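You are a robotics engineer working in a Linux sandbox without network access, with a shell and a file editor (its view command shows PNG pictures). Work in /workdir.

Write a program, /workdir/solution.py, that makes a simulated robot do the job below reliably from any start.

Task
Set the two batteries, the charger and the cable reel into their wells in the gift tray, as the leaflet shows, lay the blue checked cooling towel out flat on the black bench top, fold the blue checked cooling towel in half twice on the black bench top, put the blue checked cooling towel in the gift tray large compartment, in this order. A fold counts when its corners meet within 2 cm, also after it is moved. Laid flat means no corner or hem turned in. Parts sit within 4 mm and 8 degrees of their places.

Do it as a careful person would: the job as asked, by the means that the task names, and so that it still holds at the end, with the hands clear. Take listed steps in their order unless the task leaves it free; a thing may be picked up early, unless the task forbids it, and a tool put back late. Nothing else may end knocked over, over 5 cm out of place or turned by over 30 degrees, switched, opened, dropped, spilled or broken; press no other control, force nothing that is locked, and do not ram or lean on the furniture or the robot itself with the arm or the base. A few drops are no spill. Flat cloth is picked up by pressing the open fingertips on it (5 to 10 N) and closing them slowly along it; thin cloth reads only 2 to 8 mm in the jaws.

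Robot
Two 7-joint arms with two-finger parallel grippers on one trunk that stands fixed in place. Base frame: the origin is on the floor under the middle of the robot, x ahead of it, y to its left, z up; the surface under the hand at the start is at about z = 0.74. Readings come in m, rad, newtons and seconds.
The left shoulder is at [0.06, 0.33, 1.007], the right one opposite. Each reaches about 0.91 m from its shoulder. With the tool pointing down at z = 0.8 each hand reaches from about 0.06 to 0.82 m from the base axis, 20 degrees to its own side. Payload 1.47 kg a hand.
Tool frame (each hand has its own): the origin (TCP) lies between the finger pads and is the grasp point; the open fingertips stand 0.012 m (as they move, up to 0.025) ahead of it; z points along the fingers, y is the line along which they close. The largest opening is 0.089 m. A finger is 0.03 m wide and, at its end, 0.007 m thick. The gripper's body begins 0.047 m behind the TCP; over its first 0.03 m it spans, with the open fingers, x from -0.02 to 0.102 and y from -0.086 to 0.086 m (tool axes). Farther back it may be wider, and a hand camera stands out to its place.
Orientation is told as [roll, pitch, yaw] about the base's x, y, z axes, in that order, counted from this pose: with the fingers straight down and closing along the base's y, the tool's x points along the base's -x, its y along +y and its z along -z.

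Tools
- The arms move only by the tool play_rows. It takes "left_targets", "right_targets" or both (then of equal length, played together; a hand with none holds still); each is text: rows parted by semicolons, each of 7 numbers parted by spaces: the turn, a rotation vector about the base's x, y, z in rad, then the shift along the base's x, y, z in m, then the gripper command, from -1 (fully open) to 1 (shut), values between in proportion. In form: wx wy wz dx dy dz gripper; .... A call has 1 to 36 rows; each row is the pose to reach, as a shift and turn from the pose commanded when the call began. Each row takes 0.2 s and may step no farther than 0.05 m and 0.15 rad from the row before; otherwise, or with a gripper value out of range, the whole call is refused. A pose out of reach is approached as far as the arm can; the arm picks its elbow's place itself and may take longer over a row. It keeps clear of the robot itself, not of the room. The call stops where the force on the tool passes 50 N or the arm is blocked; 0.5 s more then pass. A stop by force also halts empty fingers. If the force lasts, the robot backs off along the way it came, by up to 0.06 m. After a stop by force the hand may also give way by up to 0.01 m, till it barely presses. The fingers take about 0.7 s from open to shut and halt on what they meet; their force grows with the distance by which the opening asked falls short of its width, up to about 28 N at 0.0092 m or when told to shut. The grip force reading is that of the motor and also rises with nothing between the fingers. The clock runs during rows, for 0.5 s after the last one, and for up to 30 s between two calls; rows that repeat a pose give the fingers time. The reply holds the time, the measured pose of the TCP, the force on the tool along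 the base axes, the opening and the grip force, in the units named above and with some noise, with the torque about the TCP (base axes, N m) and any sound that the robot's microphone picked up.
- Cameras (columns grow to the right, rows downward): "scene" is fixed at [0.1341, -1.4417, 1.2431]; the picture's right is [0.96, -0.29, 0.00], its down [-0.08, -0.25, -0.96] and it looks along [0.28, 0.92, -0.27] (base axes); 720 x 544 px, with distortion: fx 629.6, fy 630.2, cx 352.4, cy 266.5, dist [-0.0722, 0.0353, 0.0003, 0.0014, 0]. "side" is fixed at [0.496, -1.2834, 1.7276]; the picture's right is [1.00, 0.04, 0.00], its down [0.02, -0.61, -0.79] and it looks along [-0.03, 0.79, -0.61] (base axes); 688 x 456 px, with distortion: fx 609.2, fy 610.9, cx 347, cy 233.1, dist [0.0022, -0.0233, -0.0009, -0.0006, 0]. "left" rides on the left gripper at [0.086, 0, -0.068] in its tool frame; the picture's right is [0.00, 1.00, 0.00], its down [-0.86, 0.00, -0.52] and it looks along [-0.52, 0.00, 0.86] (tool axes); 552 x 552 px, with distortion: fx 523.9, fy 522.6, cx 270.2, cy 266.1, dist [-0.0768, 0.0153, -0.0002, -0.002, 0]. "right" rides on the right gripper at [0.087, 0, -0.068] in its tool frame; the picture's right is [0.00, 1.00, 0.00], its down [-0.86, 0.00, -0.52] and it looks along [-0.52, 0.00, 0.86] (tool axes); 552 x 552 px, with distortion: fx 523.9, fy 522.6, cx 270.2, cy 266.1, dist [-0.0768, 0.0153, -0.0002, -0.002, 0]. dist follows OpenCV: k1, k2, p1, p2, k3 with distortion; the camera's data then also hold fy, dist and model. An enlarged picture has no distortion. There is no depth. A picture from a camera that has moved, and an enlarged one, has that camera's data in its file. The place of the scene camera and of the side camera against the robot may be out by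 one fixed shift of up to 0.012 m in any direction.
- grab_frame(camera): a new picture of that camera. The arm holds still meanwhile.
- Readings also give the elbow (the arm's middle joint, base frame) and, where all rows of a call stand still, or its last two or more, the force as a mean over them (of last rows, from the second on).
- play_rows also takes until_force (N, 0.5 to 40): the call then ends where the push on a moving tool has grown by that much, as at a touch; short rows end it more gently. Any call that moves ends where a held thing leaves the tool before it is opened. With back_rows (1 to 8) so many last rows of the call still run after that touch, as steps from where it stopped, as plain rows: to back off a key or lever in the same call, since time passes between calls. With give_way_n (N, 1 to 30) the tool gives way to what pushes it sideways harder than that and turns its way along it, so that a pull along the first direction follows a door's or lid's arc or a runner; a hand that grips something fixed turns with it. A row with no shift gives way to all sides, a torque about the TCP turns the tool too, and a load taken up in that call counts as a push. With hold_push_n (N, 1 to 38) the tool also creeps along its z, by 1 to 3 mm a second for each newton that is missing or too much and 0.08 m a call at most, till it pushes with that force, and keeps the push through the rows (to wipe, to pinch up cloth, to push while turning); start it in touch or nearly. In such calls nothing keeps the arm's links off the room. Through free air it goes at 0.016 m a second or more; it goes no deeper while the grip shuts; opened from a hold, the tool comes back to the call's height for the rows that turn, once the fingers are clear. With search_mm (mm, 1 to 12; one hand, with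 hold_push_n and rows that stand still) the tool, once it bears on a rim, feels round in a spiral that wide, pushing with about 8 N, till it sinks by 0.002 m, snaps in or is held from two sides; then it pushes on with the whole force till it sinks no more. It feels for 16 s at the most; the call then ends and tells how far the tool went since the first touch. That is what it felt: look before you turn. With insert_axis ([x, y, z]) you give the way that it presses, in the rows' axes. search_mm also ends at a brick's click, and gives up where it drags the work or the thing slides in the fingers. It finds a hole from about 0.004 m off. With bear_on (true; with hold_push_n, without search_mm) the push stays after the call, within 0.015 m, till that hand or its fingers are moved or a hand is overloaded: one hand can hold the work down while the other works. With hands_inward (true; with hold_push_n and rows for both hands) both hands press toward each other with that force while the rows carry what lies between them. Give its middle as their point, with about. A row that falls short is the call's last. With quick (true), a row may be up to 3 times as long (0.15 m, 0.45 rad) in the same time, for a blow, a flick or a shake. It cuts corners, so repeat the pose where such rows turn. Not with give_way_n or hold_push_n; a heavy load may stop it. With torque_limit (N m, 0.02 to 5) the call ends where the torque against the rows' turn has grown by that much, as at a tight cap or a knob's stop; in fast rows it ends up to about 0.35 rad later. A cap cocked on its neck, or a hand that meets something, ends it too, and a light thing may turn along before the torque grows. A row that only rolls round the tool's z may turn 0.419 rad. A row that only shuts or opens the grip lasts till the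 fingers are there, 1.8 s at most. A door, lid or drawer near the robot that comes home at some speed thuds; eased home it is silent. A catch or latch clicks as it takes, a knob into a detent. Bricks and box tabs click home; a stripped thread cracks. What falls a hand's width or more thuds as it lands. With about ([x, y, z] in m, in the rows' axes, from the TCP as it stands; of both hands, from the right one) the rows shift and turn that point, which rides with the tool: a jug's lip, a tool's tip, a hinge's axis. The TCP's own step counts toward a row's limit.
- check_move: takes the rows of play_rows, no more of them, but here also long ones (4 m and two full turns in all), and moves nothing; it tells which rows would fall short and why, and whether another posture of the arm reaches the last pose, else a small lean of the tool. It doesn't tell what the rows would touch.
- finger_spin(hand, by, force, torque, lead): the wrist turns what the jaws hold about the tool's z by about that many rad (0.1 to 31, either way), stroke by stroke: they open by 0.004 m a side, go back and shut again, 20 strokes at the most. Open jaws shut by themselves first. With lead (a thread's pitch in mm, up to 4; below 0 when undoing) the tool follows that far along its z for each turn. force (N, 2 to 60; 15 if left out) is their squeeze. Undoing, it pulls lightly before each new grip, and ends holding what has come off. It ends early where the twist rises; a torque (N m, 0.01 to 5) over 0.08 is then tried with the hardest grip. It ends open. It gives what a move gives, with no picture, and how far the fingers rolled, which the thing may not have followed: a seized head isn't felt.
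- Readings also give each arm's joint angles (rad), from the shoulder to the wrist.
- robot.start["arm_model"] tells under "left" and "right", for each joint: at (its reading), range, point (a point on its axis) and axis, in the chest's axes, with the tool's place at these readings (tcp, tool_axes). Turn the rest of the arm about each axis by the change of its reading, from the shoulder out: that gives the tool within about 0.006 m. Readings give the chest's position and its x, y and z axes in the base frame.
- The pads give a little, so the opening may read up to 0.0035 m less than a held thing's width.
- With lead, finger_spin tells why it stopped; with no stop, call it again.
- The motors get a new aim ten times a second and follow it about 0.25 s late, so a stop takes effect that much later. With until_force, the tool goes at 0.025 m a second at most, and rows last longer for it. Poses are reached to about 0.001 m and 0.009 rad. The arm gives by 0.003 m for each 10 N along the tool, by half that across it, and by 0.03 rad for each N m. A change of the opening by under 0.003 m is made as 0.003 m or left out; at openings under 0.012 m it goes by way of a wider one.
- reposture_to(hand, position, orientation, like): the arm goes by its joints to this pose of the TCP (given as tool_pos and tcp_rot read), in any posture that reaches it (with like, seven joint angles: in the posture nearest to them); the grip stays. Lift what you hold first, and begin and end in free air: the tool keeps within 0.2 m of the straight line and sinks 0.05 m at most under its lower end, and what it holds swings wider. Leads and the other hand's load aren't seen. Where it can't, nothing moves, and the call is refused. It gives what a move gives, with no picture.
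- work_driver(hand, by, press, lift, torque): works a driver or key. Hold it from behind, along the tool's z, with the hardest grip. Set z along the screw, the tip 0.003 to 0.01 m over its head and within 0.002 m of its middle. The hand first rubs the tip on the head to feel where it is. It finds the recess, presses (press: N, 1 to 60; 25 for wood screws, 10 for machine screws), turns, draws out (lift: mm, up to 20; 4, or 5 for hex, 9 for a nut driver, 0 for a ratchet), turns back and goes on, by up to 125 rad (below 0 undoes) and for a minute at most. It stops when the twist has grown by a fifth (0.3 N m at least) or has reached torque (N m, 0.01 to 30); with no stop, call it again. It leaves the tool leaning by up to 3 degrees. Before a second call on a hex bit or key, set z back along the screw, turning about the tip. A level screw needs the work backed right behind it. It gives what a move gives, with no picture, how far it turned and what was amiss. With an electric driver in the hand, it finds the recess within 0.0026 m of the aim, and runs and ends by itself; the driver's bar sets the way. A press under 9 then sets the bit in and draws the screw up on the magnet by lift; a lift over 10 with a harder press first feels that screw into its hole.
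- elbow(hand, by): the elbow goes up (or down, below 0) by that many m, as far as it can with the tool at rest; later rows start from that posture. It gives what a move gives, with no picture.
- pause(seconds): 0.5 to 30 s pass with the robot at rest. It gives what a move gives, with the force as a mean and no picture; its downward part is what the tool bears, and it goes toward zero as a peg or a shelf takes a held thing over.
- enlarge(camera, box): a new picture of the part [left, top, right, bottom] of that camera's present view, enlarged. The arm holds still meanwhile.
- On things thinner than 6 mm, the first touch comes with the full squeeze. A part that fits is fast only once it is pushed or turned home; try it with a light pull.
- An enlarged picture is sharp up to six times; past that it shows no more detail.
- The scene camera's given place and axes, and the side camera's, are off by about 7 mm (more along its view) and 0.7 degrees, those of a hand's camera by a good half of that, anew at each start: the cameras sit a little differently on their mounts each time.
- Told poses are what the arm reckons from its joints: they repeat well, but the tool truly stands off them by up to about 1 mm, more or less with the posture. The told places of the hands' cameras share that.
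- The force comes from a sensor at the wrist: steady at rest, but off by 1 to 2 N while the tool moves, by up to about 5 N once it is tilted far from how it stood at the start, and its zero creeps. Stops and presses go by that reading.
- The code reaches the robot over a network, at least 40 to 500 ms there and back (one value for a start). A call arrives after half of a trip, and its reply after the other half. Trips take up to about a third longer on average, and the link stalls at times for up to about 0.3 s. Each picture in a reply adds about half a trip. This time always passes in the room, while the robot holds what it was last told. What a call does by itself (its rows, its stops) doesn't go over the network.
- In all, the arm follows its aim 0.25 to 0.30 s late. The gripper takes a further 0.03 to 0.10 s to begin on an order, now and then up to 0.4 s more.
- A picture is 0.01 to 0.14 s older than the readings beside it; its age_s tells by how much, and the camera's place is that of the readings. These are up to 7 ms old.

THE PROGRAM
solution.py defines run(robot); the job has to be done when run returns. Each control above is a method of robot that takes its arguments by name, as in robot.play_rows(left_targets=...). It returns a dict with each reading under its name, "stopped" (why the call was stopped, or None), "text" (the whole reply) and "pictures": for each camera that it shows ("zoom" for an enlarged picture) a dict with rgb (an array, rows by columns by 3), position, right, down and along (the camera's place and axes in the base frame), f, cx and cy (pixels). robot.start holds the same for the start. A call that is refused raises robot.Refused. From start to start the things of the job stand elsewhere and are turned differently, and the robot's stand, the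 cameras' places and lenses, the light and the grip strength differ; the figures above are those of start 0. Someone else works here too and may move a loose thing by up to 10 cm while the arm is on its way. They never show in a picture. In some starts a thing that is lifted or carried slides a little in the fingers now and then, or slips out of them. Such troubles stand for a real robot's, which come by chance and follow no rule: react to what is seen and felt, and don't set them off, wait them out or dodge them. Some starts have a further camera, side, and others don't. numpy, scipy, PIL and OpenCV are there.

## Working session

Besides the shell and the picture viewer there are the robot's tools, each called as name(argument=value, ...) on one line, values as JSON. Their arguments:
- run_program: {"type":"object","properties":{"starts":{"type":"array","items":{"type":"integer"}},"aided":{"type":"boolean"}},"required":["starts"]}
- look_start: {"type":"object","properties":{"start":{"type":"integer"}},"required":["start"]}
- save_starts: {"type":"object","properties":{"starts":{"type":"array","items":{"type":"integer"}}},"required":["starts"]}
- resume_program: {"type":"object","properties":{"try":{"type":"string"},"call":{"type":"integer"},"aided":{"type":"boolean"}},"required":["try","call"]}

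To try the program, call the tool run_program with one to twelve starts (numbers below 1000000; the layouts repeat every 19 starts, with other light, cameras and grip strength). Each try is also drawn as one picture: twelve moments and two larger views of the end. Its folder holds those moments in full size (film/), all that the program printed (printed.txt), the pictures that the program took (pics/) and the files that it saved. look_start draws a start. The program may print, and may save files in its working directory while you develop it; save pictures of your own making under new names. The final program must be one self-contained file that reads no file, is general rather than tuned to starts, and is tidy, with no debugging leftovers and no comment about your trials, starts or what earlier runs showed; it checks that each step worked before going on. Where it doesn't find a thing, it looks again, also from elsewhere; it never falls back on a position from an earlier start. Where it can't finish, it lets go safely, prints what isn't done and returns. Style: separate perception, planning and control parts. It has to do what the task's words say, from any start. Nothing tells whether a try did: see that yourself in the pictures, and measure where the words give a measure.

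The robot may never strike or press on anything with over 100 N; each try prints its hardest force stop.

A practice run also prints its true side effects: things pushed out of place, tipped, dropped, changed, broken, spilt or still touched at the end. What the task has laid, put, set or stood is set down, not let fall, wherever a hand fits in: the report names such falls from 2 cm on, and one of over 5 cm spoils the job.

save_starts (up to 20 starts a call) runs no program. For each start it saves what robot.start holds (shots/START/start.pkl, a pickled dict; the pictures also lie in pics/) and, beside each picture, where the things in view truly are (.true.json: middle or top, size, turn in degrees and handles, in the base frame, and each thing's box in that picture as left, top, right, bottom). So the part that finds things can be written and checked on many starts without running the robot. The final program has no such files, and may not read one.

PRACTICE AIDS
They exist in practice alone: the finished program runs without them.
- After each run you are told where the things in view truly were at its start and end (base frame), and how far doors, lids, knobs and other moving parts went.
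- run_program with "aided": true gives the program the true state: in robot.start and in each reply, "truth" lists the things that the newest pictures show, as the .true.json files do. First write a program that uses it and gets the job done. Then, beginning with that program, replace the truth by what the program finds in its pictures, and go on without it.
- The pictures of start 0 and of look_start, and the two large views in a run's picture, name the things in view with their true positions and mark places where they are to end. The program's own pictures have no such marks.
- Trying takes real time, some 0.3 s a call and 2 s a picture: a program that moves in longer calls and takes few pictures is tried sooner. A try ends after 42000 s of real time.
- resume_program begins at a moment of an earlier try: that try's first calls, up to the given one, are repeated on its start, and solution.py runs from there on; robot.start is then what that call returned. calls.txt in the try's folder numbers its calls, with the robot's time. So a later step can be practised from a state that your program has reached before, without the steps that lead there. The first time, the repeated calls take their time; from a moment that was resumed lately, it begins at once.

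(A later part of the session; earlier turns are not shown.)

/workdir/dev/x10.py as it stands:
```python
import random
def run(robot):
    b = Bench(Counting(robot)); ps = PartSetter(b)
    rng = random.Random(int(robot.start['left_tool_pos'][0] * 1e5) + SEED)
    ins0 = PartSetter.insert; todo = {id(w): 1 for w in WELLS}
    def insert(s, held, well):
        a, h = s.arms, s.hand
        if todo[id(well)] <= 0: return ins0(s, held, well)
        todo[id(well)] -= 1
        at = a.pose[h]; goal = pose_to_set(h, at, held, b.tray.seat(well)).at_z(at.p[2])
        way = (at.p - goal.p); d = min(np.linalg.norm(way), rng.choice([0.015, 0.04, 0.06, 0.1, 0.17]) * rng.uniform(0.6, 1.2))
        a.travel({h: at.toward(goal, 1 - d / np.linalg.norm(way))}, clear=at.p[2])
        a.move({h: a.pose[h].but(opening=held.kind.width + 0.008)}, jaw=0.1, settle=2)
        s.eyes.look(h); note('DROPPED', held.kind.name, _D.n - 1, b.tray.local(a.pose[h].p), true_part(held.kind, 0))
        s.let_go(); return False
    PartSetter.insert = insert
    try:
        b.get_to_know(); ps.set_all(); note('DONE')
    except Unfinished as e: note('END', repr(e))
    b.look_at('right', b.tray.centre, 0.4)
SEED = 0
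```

run_program(starts=[0,1,2,5,7,8,9,14], aided=true)

```text
start 0: the program ran to its end; ended at 479 s after 271 calls; force stops 0; side effects: none; picture: runs/047_start0/film.png
truly, at the start (base frame, m): gift battery middle [0.278, 0.015, 0.749], turned 154.0 degrees; gift battery middle [0.258, -0.27, 0.749], turned -28.0 degrees; charger middle [0.265, -0.406, 0.751], turned -78.0 degrees; cable reel middle [0.434, -0.031, 0.749], turned -34.0 degrees; blue checked cooling towel middle [0.558, 0.331, 0.759], its own corners [[0.511, 0.412, 0.741], [0.466, 0.367, 0.741], [0.682, 0.285, 0.746], [0.694, 0.401, 0.741]], 30% lying open; black bench top top [0.57, 0.03, 0.74], turned 90.0 degrees; gift tray large compartment top [0.46, -0.241, 0.744], turned -90.0 degrees; gift tray middle [0.46, -0.29, 0.755], turned -90.0 degrees; leaflet middle [0.734, -0.309, 0.873], turned -87.0 degrees
truly, at the end (base frame, m): gift battery middle [0.366, -0.389, 0.754], turned 0.0 degrees; gift battery middle [0.409, -0.389, 0.753], turned 1.0 degrees; charger middle [0.47, -0.39, 0.755], turned -90.0 degrees; cable reel middle [0.541, -0.39, 0.753], turned -46.0 degrees; blue checked cooling towel middle [0.558, 0.331, 0.759], its own corners [[0.511, 0.412, 0.741], [0.466, 0.367, 0.741], [0.682, 0.285, 0.746], [0.694, 0.401, 0.741]], 30% lying open; black bench top top [0.57, 0.03, 0.74], turned 90.0 degrees; gift tray large compartment top [0.461, -0.241, 0.744], turned -90.0 degrees; gift tray middle [0.461, -0.29, 0.755], turned -90.0 degrees; leaflet middle [0.734, -0.309, 0.873], turned -87.0 degrees

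start 1: the program ran to its end; ended at 592 s after 355 calls; force stops 0; side effects: none; picture: runs/047_start1/film.png
truly, at the start (base frame, m): gift battery middle [0.539, -0.101, 0.749], turned 150.0 degrees; gift battery middle [0.404, -0.262, 0.749], turned -50.0 degrees; charger middle [0.418, -0.407, 0.751], turned -82.0 degrees; cable reel middle [0.51, 0.066, 0.749], turned -112.0 degrees; blue checked cooling towel middle [0.574, 0.339, 0.76], its own corners [[0.513, 0.396, 0.742], [0.474, 0.321, 0.741], [0.713, 0.323, 0.746], [0.672, 0.421, 0.741]], 24% lying open; black bench top top [0.72, -0.02, 0.74], turned 90.0 degrees; gift tray large compartment top [0.61, -0.291, 0.744], turned -90.0 degrees; gift tray middle [0.61, -0.34, 0.755], turned -90.0 degrees
truly, at the end (base frame, m): gift battery middle [0.516, -0.44, 0.753], turned 0.0 degrees; gift battery middle [0.559, -0.439, 0.753], turned 0.0 degrees; charger middle [0.619, -0.441, 0.755], turned -90.0 degrees; cable reel middle [0.692, -0.439, 0.753], turned -111.0 degrees; blue checked cooling towel middle [0.574, 0.339, 0.76], its own corners [[0.513, 0.396, 0.742], [0.474, 0.321, 0.741], [0.713, 0.323, 0.746], [0.672, 0.421, 0.741]], 24% lying open; black bench top top [0.72, -0.02, 0.74], turned 90.0 degrees; gift tray large compartment top [0.611, -0.291, 0.744], turned -90.0 degrees; gift tray middle [0.611, -0.34, 0.755], turned -90.0 degrees; leaflet middle [0.871, -0.263, 0.873], turned -88.0 degrees

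start 2: the program ran to its end; ended at 462 s after 281 calls; force stops 0; side effects: none; picture: runs/047_start2/film.png
truly, at the start (base frame, m): gift battery middle [0.488, 0.038, 0.749], turned -98.0 degrees; gift battery middle [0.417, -0.225, 0.749], turned 79.0 degrees; charger middle [0.423, -0.382, 0.751], turned -110.0 degrees; cable reel middle [0.576, -0.104, 0.749], turned 63.0 degrees; blue checked cooling towel middle [0.65, 0.381, 0.758], its own corners [[0.583, 0.434, 0.741], [0.541, 0.366, 0.741], [0.757, 0.375, 0.742], [0.744, 0.485, 0.741]], 29% lying open; black bench top top [0.72, -0.02, 0.74], turned 90.0 degrees; gift tray large compartment top [0.61, -0.291, 0.744], turned -90.0 degrees; gift tray middle [0.61, -0.34, 0.755], turned -90.0 degrees
truly, at the end (base frame, m): gift battery middle [0.559, -0.445, 0.753], turned 1.0 degrees; gift battery middle [0.517, -0.444, 0.753], turned 0.0 degrees; charger middle [0.62, -0.443, 0.755], turned -90.0 degrees; cable reel middle [0.691, -0.443, 0.753], turned 51.0 degrees; blue checked cooling towel middle [0.65, 0.381, 0.758], its own corners [[0.583, 0.434, 0.741], [0.541, 0.366, 0.741], [0.757, 0.375, 0.742], [0.744, 0.485, 0.741]], 29% lying open; black bench top top [0.72, -0.02, 0.74], turned 90.0 degrees; gift tray large compartment top [0.61, -0.294, 0.744], turned -89.0 degrees; gift tray middle [0.61, -0.343, 0.755], turned -89.0 degrees; leaflet middle [0.905, -0.311, 0.873], turned -85.0 degrees

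start 5: the program ran to its end; ended at 910 s after 451 calls; force stops 2, the hardest at 64 N; side effects: none; picture: runs/047_start5/film.png
truly, at the start (base frame, m): gift battery middle [0.317, -0.113, 0.749], turned 12.0 degrees; gift battery middle [0.326, -0.209, 0.749], turned 50.0 degrees; charger middle [0.404, -0.402, 0.751], turned 16.0 degrees; cable reel middle [0.35, 0.033, 0.749], turned 7.0 degrees; blue checked cooling towel middle [0.567, 0.47, 0.758], its own corners [[0.529, 0.548, 0.741], [0.461, 0.5, 0.741], [0.695, 0.42, 0.749], [0.695, 0.502, 0.741]], 27% lying open; black bench top top [0.62, 0.13, 0.74], turned 90.0 degrees; gift tray large compartment top [0.51, -0.141, 0.744], turned -90.0 degrees; gift tray middle [0.51, -0.19, 0.755], turned -90.0 degrees
truly, at the end (base frame, m): gift battery middle [0.458, -0.29, 0.754], turned 180.0 degrees; gift battery middle [0.416, -0.29, 0.753], turned -180.0 degrees; charger middle [0.518, -0.289, 0.755], turned -90.0 degrees; cable reel middle [0.591, -0.288, 0.753], turned -12.0 degrees; blue checked cooling towel middle [0.567, 0.47, 0.758], its own corners [[0.529, 0.548, 0.741], [0.461, 0.5, 0.741], [0.695, 0.42, 0.749], [0.695, 0.502, 0.741]], 27% lying open; black bench top top [0.62, 0.13, 0.74], turned 90.0 degrees; gift tray large compartment top [0.51, -0.141, 0.744], turned -90.0 degrees; gift tray middle [0.51, -0.19, 0.755], turned -90.0 degrees; leaflet middle [0.824, -0.18, 0.873], turned -80.0 degrees

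start 7: the program ran to its end; ended at 1248 s after 634 calls; force stops 2, the hardest at 54 N; side effects: none; picture: runs/047_start7/film.png
truly, at the start (base frame, m): gift battery middle [0.409, 0.118, 0.749], turned -82.0 degrees; gift battery middle [0.265, -0.27, 0.749], turned -175.0 degrees; charger middle [0.384, -0.498, 0.751], turned 147.0 degrees; cable reel middle [0.284, -0.079, 0.749], turned -93.0 degrees; blue checked cooling towel middle [0.419, 0.325, 0.758], its own corners [[0.397, 0.416, 0.741], [0.326, 0.383, 0.741], [0.5, 0.247, 0.741], [0.558, 0.369, 0.741]], 27% lying open; black bench top top [0.57, 0.03, 0.74], turned 90.0 degrees; gift tray large compartment top [0.46, -0.241, 0.744], turned -90.0 degrees; gift tray middle [0.46, -0.29, 0.755], turned -90.0 degrees; leaflet middle [0.78, -0.241, 0.873], turned -100.0 degrees
truly, at the end (base frame, m): gift battery middle [0.398, -0.287, 0.753], turned -22.0 degrees; gift battery middle [0.367, -0.389, 0.753], turned 0.0 degrees; charger middle [0.384, -0.498, 0.751], turned 147.0 degrees; cable reel middle [0.284, -0.079, 0.749], turned -93.0 degrees; blue checked cooling towel middle [0.419, 0.325, 0.758], its own corners [[0.397, 0.416, 0.741], [0.326, 0.383, 0.741], [0.5, 0.247, 0.741], [0.558, 0.369, 0.741]], 27% lying open; black bench top top [0.57, 0.03, 0.74], turned 90.0 degrees; gift tray large compartment top [0.46, -0.241, 0.744], turned -90.0 degrees; gift tray middle [0.46, -0.29, 0.755], turned -90.0 degrees; leaflet middle [0.78, -0.241, 0.873], turned -100.0 degrees

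start 8: the program ran to its end; ended at 497 s after 281 calls; force stops 0; side effects: none; picture: runs/047_start8/film.png
truly, at the start (base frame, m): gift battery middle [0.387, -0.179, 0.749], turned 14.0 degrees; gift battery middle [0.445, 0.004, 0.749], turned -126.0 degrees; charger middle [0.369, -0.394, 0.751], turned 27.0 degrees; cable reel middle [0.524, -0.04, 0.749], turned -97.0 degrees; blue checked cooling towel middle [0.635, 0.386, 0.756], its own corners [[0.574, 0.431, 0.741], [0.522, 0.37, 0.741], [0.751, 0.408, 0.742], [0.757, 0.475, 0.741]], 30% lying open; black bench top top [0.67, -0.02, 0.74], turned 90.0 degrees; gift tray large compartment top [0.56, -0.291, 0.744], turned -90.0 degrees; gift tray middle [0.56, -0.34, 0.755], turned -90.0 degrees
truly, at the end (base frame, m): gift battery middle [0.508, -0.441, 0.754], turned 0.0 degrees; gift battery middle [0.467, -0.44, 0.753], turned 68.0 degrees; charger middle [0.569, -0.442, 0.755], turned -90.0 degrees; cable reel middle [0.638, -0.442, 0.753], turned -101.0 degrees; blue checked cooling towel middle [0.635, 0.386, 0.756], its own corners [[0.574, 0.431, 0.741], [0.522, 0.37, 0.741], [0.751, 0.408, 0.742], [0.757, 0.475, 0.741]], 30% lying open; black bench top top [0.67, -0.02, 0.74], turned 90.0 degrees; gift tray large compartment top [0.56, -0.292, 0.744], turned -90.0 degrees; gift tray middle [0.56, -0.341, 0.755], turned -90.0 degrees; leaflet middle [0.832, -0.302, 0.873], turned -99.0 degrees

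start 9: the program ran to its end; ended at 1215 s after 647 calls; force stops 0; side effects: none; picture: runs/047_start9/film.png
truly, at the start (base frame, m): gift battery middle [0.348, 0.13, 0.749], turned 67.0 degrees; gift battery middle [0.258, -0.061, 0.749], turned 134.0 degrees; charger middle [0.29, -0.245, 0.751], turned -84.0 degrees; cable reel middle [0.391, 0.022, 0.749], turned -31.0 degrees; blue checked cooling towel middle [0.494, 0.434, 0.76], its own corners [[0.416, 0.488, 0.742], [0.397, 0.412, 0.741], [0.63, 0.461, 0.741], [0.601, 0.529, 0.741]], 27% lying open; black bench top top [0.57, 0.13, 0.74], turned 90.0 degrees; gift tray large compartment top [0.46, -0.141, 0.744], turned -90.0 degrees; gift tray middle [0.46, -0.19, 0.755], turned -90.0 degrees; leaflet middle [0.746, -0.04, 0.873], turned -86.0 degrees
truly, at the end (base frame, m): gift battery middle [0.408, -0.29, 0.753], turned 0.0 degrees; gift battery middle [0.364, -0.291, 0.753], turned 0.0 degrees; charger middle [0.501, 0.038, 0.758], turned -90.0 degrees; cable reel middle [0.391, 0.022, 0.749], turned -31.0 degrees; blue checked cooling towel middle [0.494, 0.434, 0.76], its own corners [[0.416, 0.488, 0.742], [0.397, 0.412, 0.741], [0.63, 0.461, 0.741], [0.601, 0.529, 0.741]], 27% lying open; black bench top top [0.57, 0.13, 0.74], turned 90.0 degrees; gift tray large compartment top [0.46, -0.141, 0.744], turned -90.0 degrees; gift tray middle [0.46, -0.19, 0.755], turned -90.0 degrees; leaflet middle [0.746, -0.04, 0.873], turned -86.0 degrees

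start 14: the program ran to its end; ended at 596 s after 316 calls; force stops 0; side effects: none; picture: runs/047_start14/film.png
truly, at the start (base frame, m): gift battery middle [0.526, 0.14, 0.749], turned 128.0 degrees; gift battery middle [0.4, 0.003, 0.749], turned -158.0 degrees; charger middle [0.355, -0.36, 0.751], turned -145.0 degrees; cable reel middle [0.369, -0.113, 0.749], turned -49.0 degrees; blue checked cooling towel middle [0.56, 0.375, 0.76], its own corners [[0.518, 0.443, 0.741], [0.476, 0.4, 0.741], [0.687, 0.356, 0.741], [0.681, 0.423, 0.746]], 24% lying open; black bench top top [0.67, 0.08, 0.74], turned 90.0 degrees; gift tray large compartment top [0.56, -0.191, 0.744], turned -90.0 degrees; gift tray middle [0.56, -0.24, 0.755], turned -90.0 degrees
truly, at the end (base frame, m): gift battery middle [0.467, -0.34, 0.753], turned 0.0 degrees; gift battery middle [0.512, -0.338, 0.753], turned 0.0 degrees; charger middle [0.572, -0.34, 0.755], turned -90.0 degrees; cable reel middle [0.643, -0.34, 0.753], turned 34.0 degrees; blue checked cooling towel middle [0.56, 0.375, 0.76], its own corners [[0.518, 0.443, 0.741], [0.476, 0.4, 0.741], [0.687, 0.356, 0.741], [0.681, 0.423, 0.746]], 24% lying open; black bench top top [0.67, 0.08, 0.74], turned 90.0 degrees; gift tray large compartment top [0.562, -0.19, 0.744], turned -90.0 degrees; gift tray middle [0.562, -0.239, 0.755], turned -90.0 degrees; leaflet middle [0.832, -0.09, 0.873], turned -85.0 degrees
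```

```bash
cd /workdir/dev
cat > pl.sh <<'E'
#!/bin/bash
# pl.sh GLOB [exclude]
for d in /workdir/runs/$1; do echo "== $(basename $d)"; grep -v "${2:-^mount\|^white\|^held\|^lowered\|^seated}" $d/log.txt | sed 's/\b0\.\([0-9]\)/.\1/g; s/ real [0-9]*//' | cut -c1-${3:-150}; done
E
chmod +x pl.sh; ./pl.sh '047_start5' | head -70; ./pl.sh '047_start7' | head -50
```

```text
== 047_start5
< get_to_know snap 20 t 104 None
DROPPED battery 22 [-.125 -.046] (((.363 -.236 .749) 169) ((.325 -.209 .749) 0))
< try_to_set snap 23 t 129 False
stray 25 ([ .35  -.215] 2.237 .105 .055) (((.363 -.236 .749) 169) ((.325 -.209 .749) 0))
stray 26 ([ .349 -.216] 2.235 .104 .053) (((.363 -.236 .749) 169) ((.325 -.209 .749) 0))
< take_out snap 27 t 158 False
stray 27 ([ .359 -.218] 2.095 .118 .043) (((.373 -.244 .750) 124) ((.335 -.200 .750) 39))
stray 28 ([ .359 -.218] 2.098 .117 .044) (((.373 -.244 .750) 124) ((.335 -.200 .750) 39))
dragged [ .333 -.231  .782] [ .7 -1.4  2.4]
stray 29 ([ .374 -.256] 1.571 .037 .014) (((.373 -.244 .749) 120) ((.331 -.203 .750) 3))
stray 30 ([ .358 -.219] 2.156 .117 .046) (((.373 -.244 .749) 120) ((.331 -.203 .750) 3))
dragged [ .333 -.233  .783] [ 1.7 -1.6  3.8]
stray 31 ([ .374 -.255] 1.571 .040 .014) (((.373 -.244 .749) 120) ((.326 -.207 .750) 37))
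stray 32 ([ .356 -.22 ] 2.219 .117 .047) (((.373 -.244 .749) 120) ((.326 -.207 .750) 37))
< take_out snap 33 t 220 False
stray 33 ([ .358 -.22 ] 2.141 .123 .043) (((.372 -.249 .749) 120) ((.332 -.201 .749) 0))
stray 34 ([ .356 -.221] 2.146 .122 .042) (((.372 -.249 .749) 120) ((.332 -.201 .749) 0))
dragged [ .33  -.236  .78 ] [ .3  0.  -.3]
stray 35 ([ .374 -.259] 1.571 .042 .015) (((.372 -.249 .749) 120) ((.328 -.205 .749) 30))
stray 36 ([ .356 -.223] 2.185 .121 .044) (((.372 -.249 .749) 120) ((.328 -.205 .749) 30))
dragged [ .329 -.237  .781] [ .1 -.4 -.1]
stray 37 ([ .374 -.258] 1.648 .044 .015) (((.372 -.249 .749) 120) ((.321 -.211 .749) 90))
stray 38 ([ .353 -.224] 2.276 .121 .047) (((.372 -.249 .749) 120) ((.321 -.211 .749) 90))
< take_out snap 39 t 282 False
stray 39 ([ .353 -.226] 2.228 .127 .044) (((.371 -.255 .749) 120) ((.325 -.206 .749) 90))
stray 40 ([ .351 -.227] 2.225 .126 .043) (((.371 -.255 .749) 120) ((.325 -.206 .749) 90))
dragged [ .326 -.241  .779] [ .6 -.3 -.3]
stray 41 ([ .372 -.261] 1.571 .051 .018) (((.371 -.255 .749) 120) ((.322 -.210 .749) 120))
stray 42 ([ .35  -.229] 2.266 .125 .045) (((.371 -.255 .749) 120) ((.322 -.210 .749) 120))
dragged [ .324 -.243  .78 ] [ .5 -.3 -.2]
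< clear_tray snap 43 t 322 False
< try_to_set snap 46 t 352 True
stray 48 ([ .372 -.261] 1.603 .051 .018) (((.371 -.255 .749) 120) ((.415 -.290 .753) 150))
stray 49 ([ .373 -.255] 1.713 .064 .018) (((.371 -.255 .749) 120) ((.415 -.290 .753) 150))
taken .065 .747 (((.371 -.255 .749) 120) ((.415 -.290 .753) 150))
< take_out snap 50 t 389 True
< clear_tray snap 50 t 389 False
DROPPED battery 52 [-.039  .004] (((.470 -.187 .754) 119) ((.416 -.290 .754) 148))
< try_to_set snap 53 t 411 False
stray 55 ([ .471 -.187] 1.619 .063 .017) (((.470 -.187 .754) 119) ((.416 -.290 .754) 148))
stray 56 ([ .47  -.187] 1.615 .063 .017) (((.470 -.187 .754) 119) ((.416 -.290 .754) 148))
taken .065 .751 (((.470 -.187 .754) 119) ((.416 -.290 .754) 148))
< take_out snap 57 t 447 True
< clear_tray snap 57 t 447 False
< try_to_set snap 60 t 479 True
stray 62 False (((.404 -.402 .751) 16.000 0))
< clear_tray snap 63 t 490 False
DROPPED charger 67 [-.004 -.106] (((.505 -.297 .766) -84.000 0))
< try_to_set snap 68 t 520 False
stray 70 ([ .504 -.297] 1.681 .054 .037) (((.505 -.297 .766) -84.000 0))
stray 71 ([ .505 -.296] 1.670 .053 .037) (((.505 -.297 .766) -84.000 0))
taken .036 .761 (((.505 -.297 .766) -84.000 0))
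STOP stopped in row 5 (right hand): the held thing left the tool; the commanded pose is now the measured one 549.900 [ .498 -.155  .822]
< take_out snap 72 t 555 True
< clear_tray snap 72 t 555 False
STOP stopped in row 10 (left hand): the force on the tool passed its limit at 63 N (the readings are from after the stop) (hand on the other arm); the
STOP stopped in row 4 (left hand): the force on the tool passed its limit at 64 N (the readings are from after the stop) (hand on the other arm); the 
SHORT right [.367 .406 .982] -2.057 [-.199 -.723] [.371 .406 .985] -2.029 [-.238 -.715] (-1.658 -.780 2.677 1.258 .723 .469 -.380)
< try_to_set snap 93 t 651 False
stray 95 ([ .512 -.284] 1.976 .053 .037) (((.513 -.285 .762) -67.000 17))
stray 96 ([ .512 -.286] 1.951 .051 .036) (((.513 -.285 .762) -67.000 17))
taken .036 .762 (((.513 -.285 .762) -67.000 17))
< take_out snap 97 t 691 True
< clear_tray snap 97 t 691 False
< try_to_set snap 100 t 727 True
stray 102 False (((.350 .033 .749) 7.000 0))
< clear_tray snap 103 t 738 False
DROPPED cable reel 105 [ .013 -.009] (((.523 -.200 .753) -10.000 0))
< try_to_set snap 106 t 764 False
== 047_start7
< get_to_know snap 20 t 94 None
DROPPED battery 22 [-.089 -.037] (((.369 -.319 .768) 31) ((.265 -.270 .749) 0))
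< try_to_set snap 23 t 116 False
stray 25 ([ .368 -.319] 1.225 .064 .019) (((.369 -.319 .768) 31) ((.265 -.270 .749) 0))
stray 26 ([ .367 -.318] 1.180 .064 .020) (((.369 -.319 .768) 31) ((.265 -.270 .749) 0))
< take_out snap 27 t 140 False
stray 27 ([ .378 -.303] 1.194 .065 .017) (((.376 -.303 .754) 0) ((.265 -.270 .749) 0))
stray 28 ([ .378 -.304] 1.190 .065 .017) (((.376 -.303 .754) 0) ((.265 -.270 .749) 0))
dragged [ .402 -.286  .786] [-.6 -1.4  4. ]
stray 29 False (((.398 -.287 .753) 0) ((.265 -.270 .749) 0))
< clear_tray snap 30 t 162 False
< try_to_set snap 33 t 196 True
stray 35 False (((.398 -.287 .753) 0) ((.367 -.389 .753) 0))
< clear_tray snap 36 t 206 False
STOP stopped in row 16 (right hand): the force on the tool passed its limit at 54 N (the readings are from after the stop) (hand on the other arm); th
STOP stopped in row 4 (right hand): the force on the tool passed its limit at 52 N (the readings are from after the stop) (hand on the other arm); the
< try_to_set snap 57 t 298 False
stray 59 False (((.398 -.287 .753) 0) ((.367 -.389 .753) 0))
< clear_tray snap 60 t 308 False
STOP stopped in row 16 (right hand): the arm was blocked (hand on the other arm); the commanded pose is now the measured one 364.900 [.305 .378 .995]
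STOP stopped in row 3 (right hand): the arm was blocked (hand on the other arm); the commanded pose is now the measured one 366.700 [.295 .382 .997]
STOP stopped in row 1 (right hand): the arm was blocked (hand on the other arm); the commanded pose is now the measured one 370.600 [.279 .387 .996]
< try_to_set snap 81 t 400 False
stray 83 False (((.398 -.287 .753) 0) ((.367 -.389 .753) 0))
< clear_tray snap 84 t 412 False
SHORT right [.258 .392 .997] -1.838 [-.144 -.525] [.275 .388 .997] -1.887 [-.128 -.535] (.963 .641 .435 1.333 -.333 .677 .197)
SHORT right [.258 .392 .997] -1.838 [-.144 -.525] [.27  .39  .996] -1.876 [-.136 -.53 ] (.981 .644 .424 1.325 -.347 .684 .202)
SHORT right [.258 .392 .997] -1.838 [-.144 -.525] [.271 .389 .998] -1.879 [-.144 -.521] (1.267 .604 .023 1.328 -.007 .670 .023)
SHORT right [ .387 -.43   1.059] -3.142 [-.434 -0.   ] [ .358 -.423  1.06 ] -3.046 [-.43  .02] (.548 -1.197 -.572 2.595 -.663 1.257 .180)
< try_to_set snap 105 t 502 False
stray 107 False (((.398 -.287 .753) 0) ((.367 -.389 .753) 0))
< clear_tray snap 108 t 514 False
SHORT right [.258 .393 .997] -1.839 [-.144 -.525] [.275 .388 .996] -1.890 [-.125 -.529] (1.105 .614 .234 1.335 -.152 .665 .101)
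SHORT right [.258 .393 .997] -1.839 [-.144 -.525] [.271 .39  .996] -1.878 [-.135 -.524] (1.121 .618 .225 1.323 -.166 .675 .106)
SHORT right [.258 .393 .997] -1.839 [-.144 -.525] [.271 .389 .996] -1.875 [-.139 -.526] (1.260 .604 .030 1.335 .002 .660 .012)
SHORT right [ .387 -.43   1.059] -3.142 [-.434 -0.   ] [ .359 -.421  1.062] -3.050 [-.44   .021] (.553 -1.204 -.567 2.599 -.668 1.253 .194)
< try_to_set snap 129 t 608 False
stray 131 False (((.398 -.287 .753) 0) ((.367 -.389 .753) 0))
< clear_tray snap 132 t 618 False
SHORT right [.259 .393 .997] -1.839 [-.144 -.525] [.275 .388 .997] -1.888 [-.132 -.53 ] (1.133 .607 .195 1.339 -.126 .661 .087)
SHORT right [.259 .393 .997] -1.839 [-.144 -.525] [.27  .39  .997] -1.885 [-.136 -.53 ] (1.147 .611 .190 1.332 -.136 .661 .099)
SHORT right [.259 .393 .997] -1.839 [-.144 -.525] [.271 .39  .997] -1.876 [-.141 -.526] (1.264 .602 .026 1.335 -.002 .660 .016)
SHORT right [ .387 -.43   1.059] -3.142 [-.434 -0.   ] [ .36  -.421  1.06 ] -3.050 [-.427  .025] (.552 -1.187 -.567 2.594 -.663 1.255 .190)
< try_to_set snap 153 t 714 False
stray 155 False (((.398 -.287 .753) 0) ((.367 -.389 .753) 0))
< clear_tray snap 156 t 726 False
SHORT right [.26  .393 .997] -1.840 [-.145 -.524] [.275 .389 .996] -1.886 [-.131 -.531] (1.107 .616 .232 1.330 -.157 .665 .101)
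SHORT right [.26  .393 .997] -1.840 [-.145 -.524] [.272 .39  .997] -1.879 [-.136 -.522] (1.122 .620 .223 1.319 -.169 .679 .110)
SHORT right [.26  .393 .997] -1.840 [-.145 -.524] [.272 .389 .997] -1.878 [-.142 -.517] (1.267 .607 .019 1.319 .002 .677 .017)
```

```bash
cd /workdir; ls; ls dev; wc -l dev/*.py | tail -50; cat dev/mk.sh dev/mkr.py
```

```text
__pycache__
dev
pics
runs
shots
solution.py
start0
v
_st.py
a_head.py
b_cloth.py
b_see.py
b_tray.py
base0.py
c_cloth.py
c_ctl.py
c_plan.py
cz.py
d_ctl.py
dbg.py
dbg2.py
e1.py
e_cloth.py
e_parts.py
env.py
lay.py
ld.py
lg.sh
mk.sh
mkr.py
mont.py
mounts.pkl
old
pl.sh
raw.py
t1.py
t10.py
t11.py
t12.py
t13.py
t14.py
t2.py
t3.py
t4.py
t5.py
t6.py
t7.py
t8.py
t9.py
x1.py
x10.py
x2.py
x3.py
x4.py
x5.py
x6.py
x7.py
x8.py
x9.py
     9 dev/_st.py
   125 dev/a_head.py
   199 dev/b_cloth.py
   223 dev/b_see.py
   162 dev/b_tray.py
    61 dev/base0.py
   153 dev/c_cloth.py
    81 dev/c_ctl.py
   126 dev/c_plan.py
     9 dev/cz.py
   143 dev/d_ctl.py
   112 dev/dbg.py
   107 dev/dbg2.py
    31 dev/e1.py
   319 dev/e_cloth.py
   296 dev/e_parts.py
    28 dev/env.py
     7 dev/lay.py
    28 dev/ld.py
    18 dev/mkr.py
    18 dev/mont.py
     8 dev/raw.py
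    15 dev/t1.py
     4 dev/t10.py
    14 dev/t11.py
    15 dev/t12.py
    16 dev/t13.py
    10 dev/t14.py
    14 dev/t2.py
    20 dev/t3.py
    24 dev/t4.py
    15 dev/t5.py
    11 dev/t6.py
    15 dev/t7.py
    16 dev/t8.py
    12 dev/t9.py
     8 dev/x1.py
    21 dev/x10.py
    20 dev/x2.py
    10 dev/x3.py
     8 dev/x4.py
    16 dev/x5.py
    24 dev/x6.py
    30 dev/x7.py
     7 dev/x8.py
    27 dev/x9.py
  2635 total
#!/bin/bash
cd /workdir/dev; cat a_head.py b_see.py b_tray.py $(ls b_cloth.py 2>/dev/null) c_plan.py $(ls c_cloth.py 2>/dev/null) d_ctl.py e_parts.py $(ls e_cloth.py 2>/dev/null) dbg2.py "$@" > ../solution.py; python3 -m py_compile ../solution.py
"""python3 mkr.py x6.py  -> solution.py with the states of all runs embedded (keyed by tray place + run)"""
import sys,glob,pickle,subprocess,numpy as np
st={}
for a in sys.argv[2:]:
    run,call=a.split(':'); r,s=run.split('s'); d='/workdir/runs/%s_start%s/'%(r,s)
    t=[float(l.split()[1]) for l in open(d+'calls.txt') if l.split()[0]==call][0]
    c,y,m,e=pickle.load(open(d+'state.pkl','rb'))
    st[t]=(run,c.tolist(),float(y),{k:v.tolist() for k,v in m.items()},float(e),int(call))
open('_st.py','w').write('STATES = %r\n'%st+'''
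def resume(robot):
    name, c, y, m, e, call = STATES[min(STATES, key=lambda t: abs(t - robot.start['clock']))]
    b = resumed_bench(Counting(robot)); b.tray = Tray(np.array(c), y); b.eyes.mount = {k: np.array(v) for k, v in m.items()}
    b.find_edge = lambda: e; _D.calls = call
    pickle.dump((b.tray.centre, b.tray.yaw, b.eyes.mount, e), open('state.pkl', 'wb'))
    c = ClothHandler(b); _D.area = c.area; note(name)
    return name, c
''')
subprocess.run(['./mk.sh','_st.py',sys.argv[1]])
```

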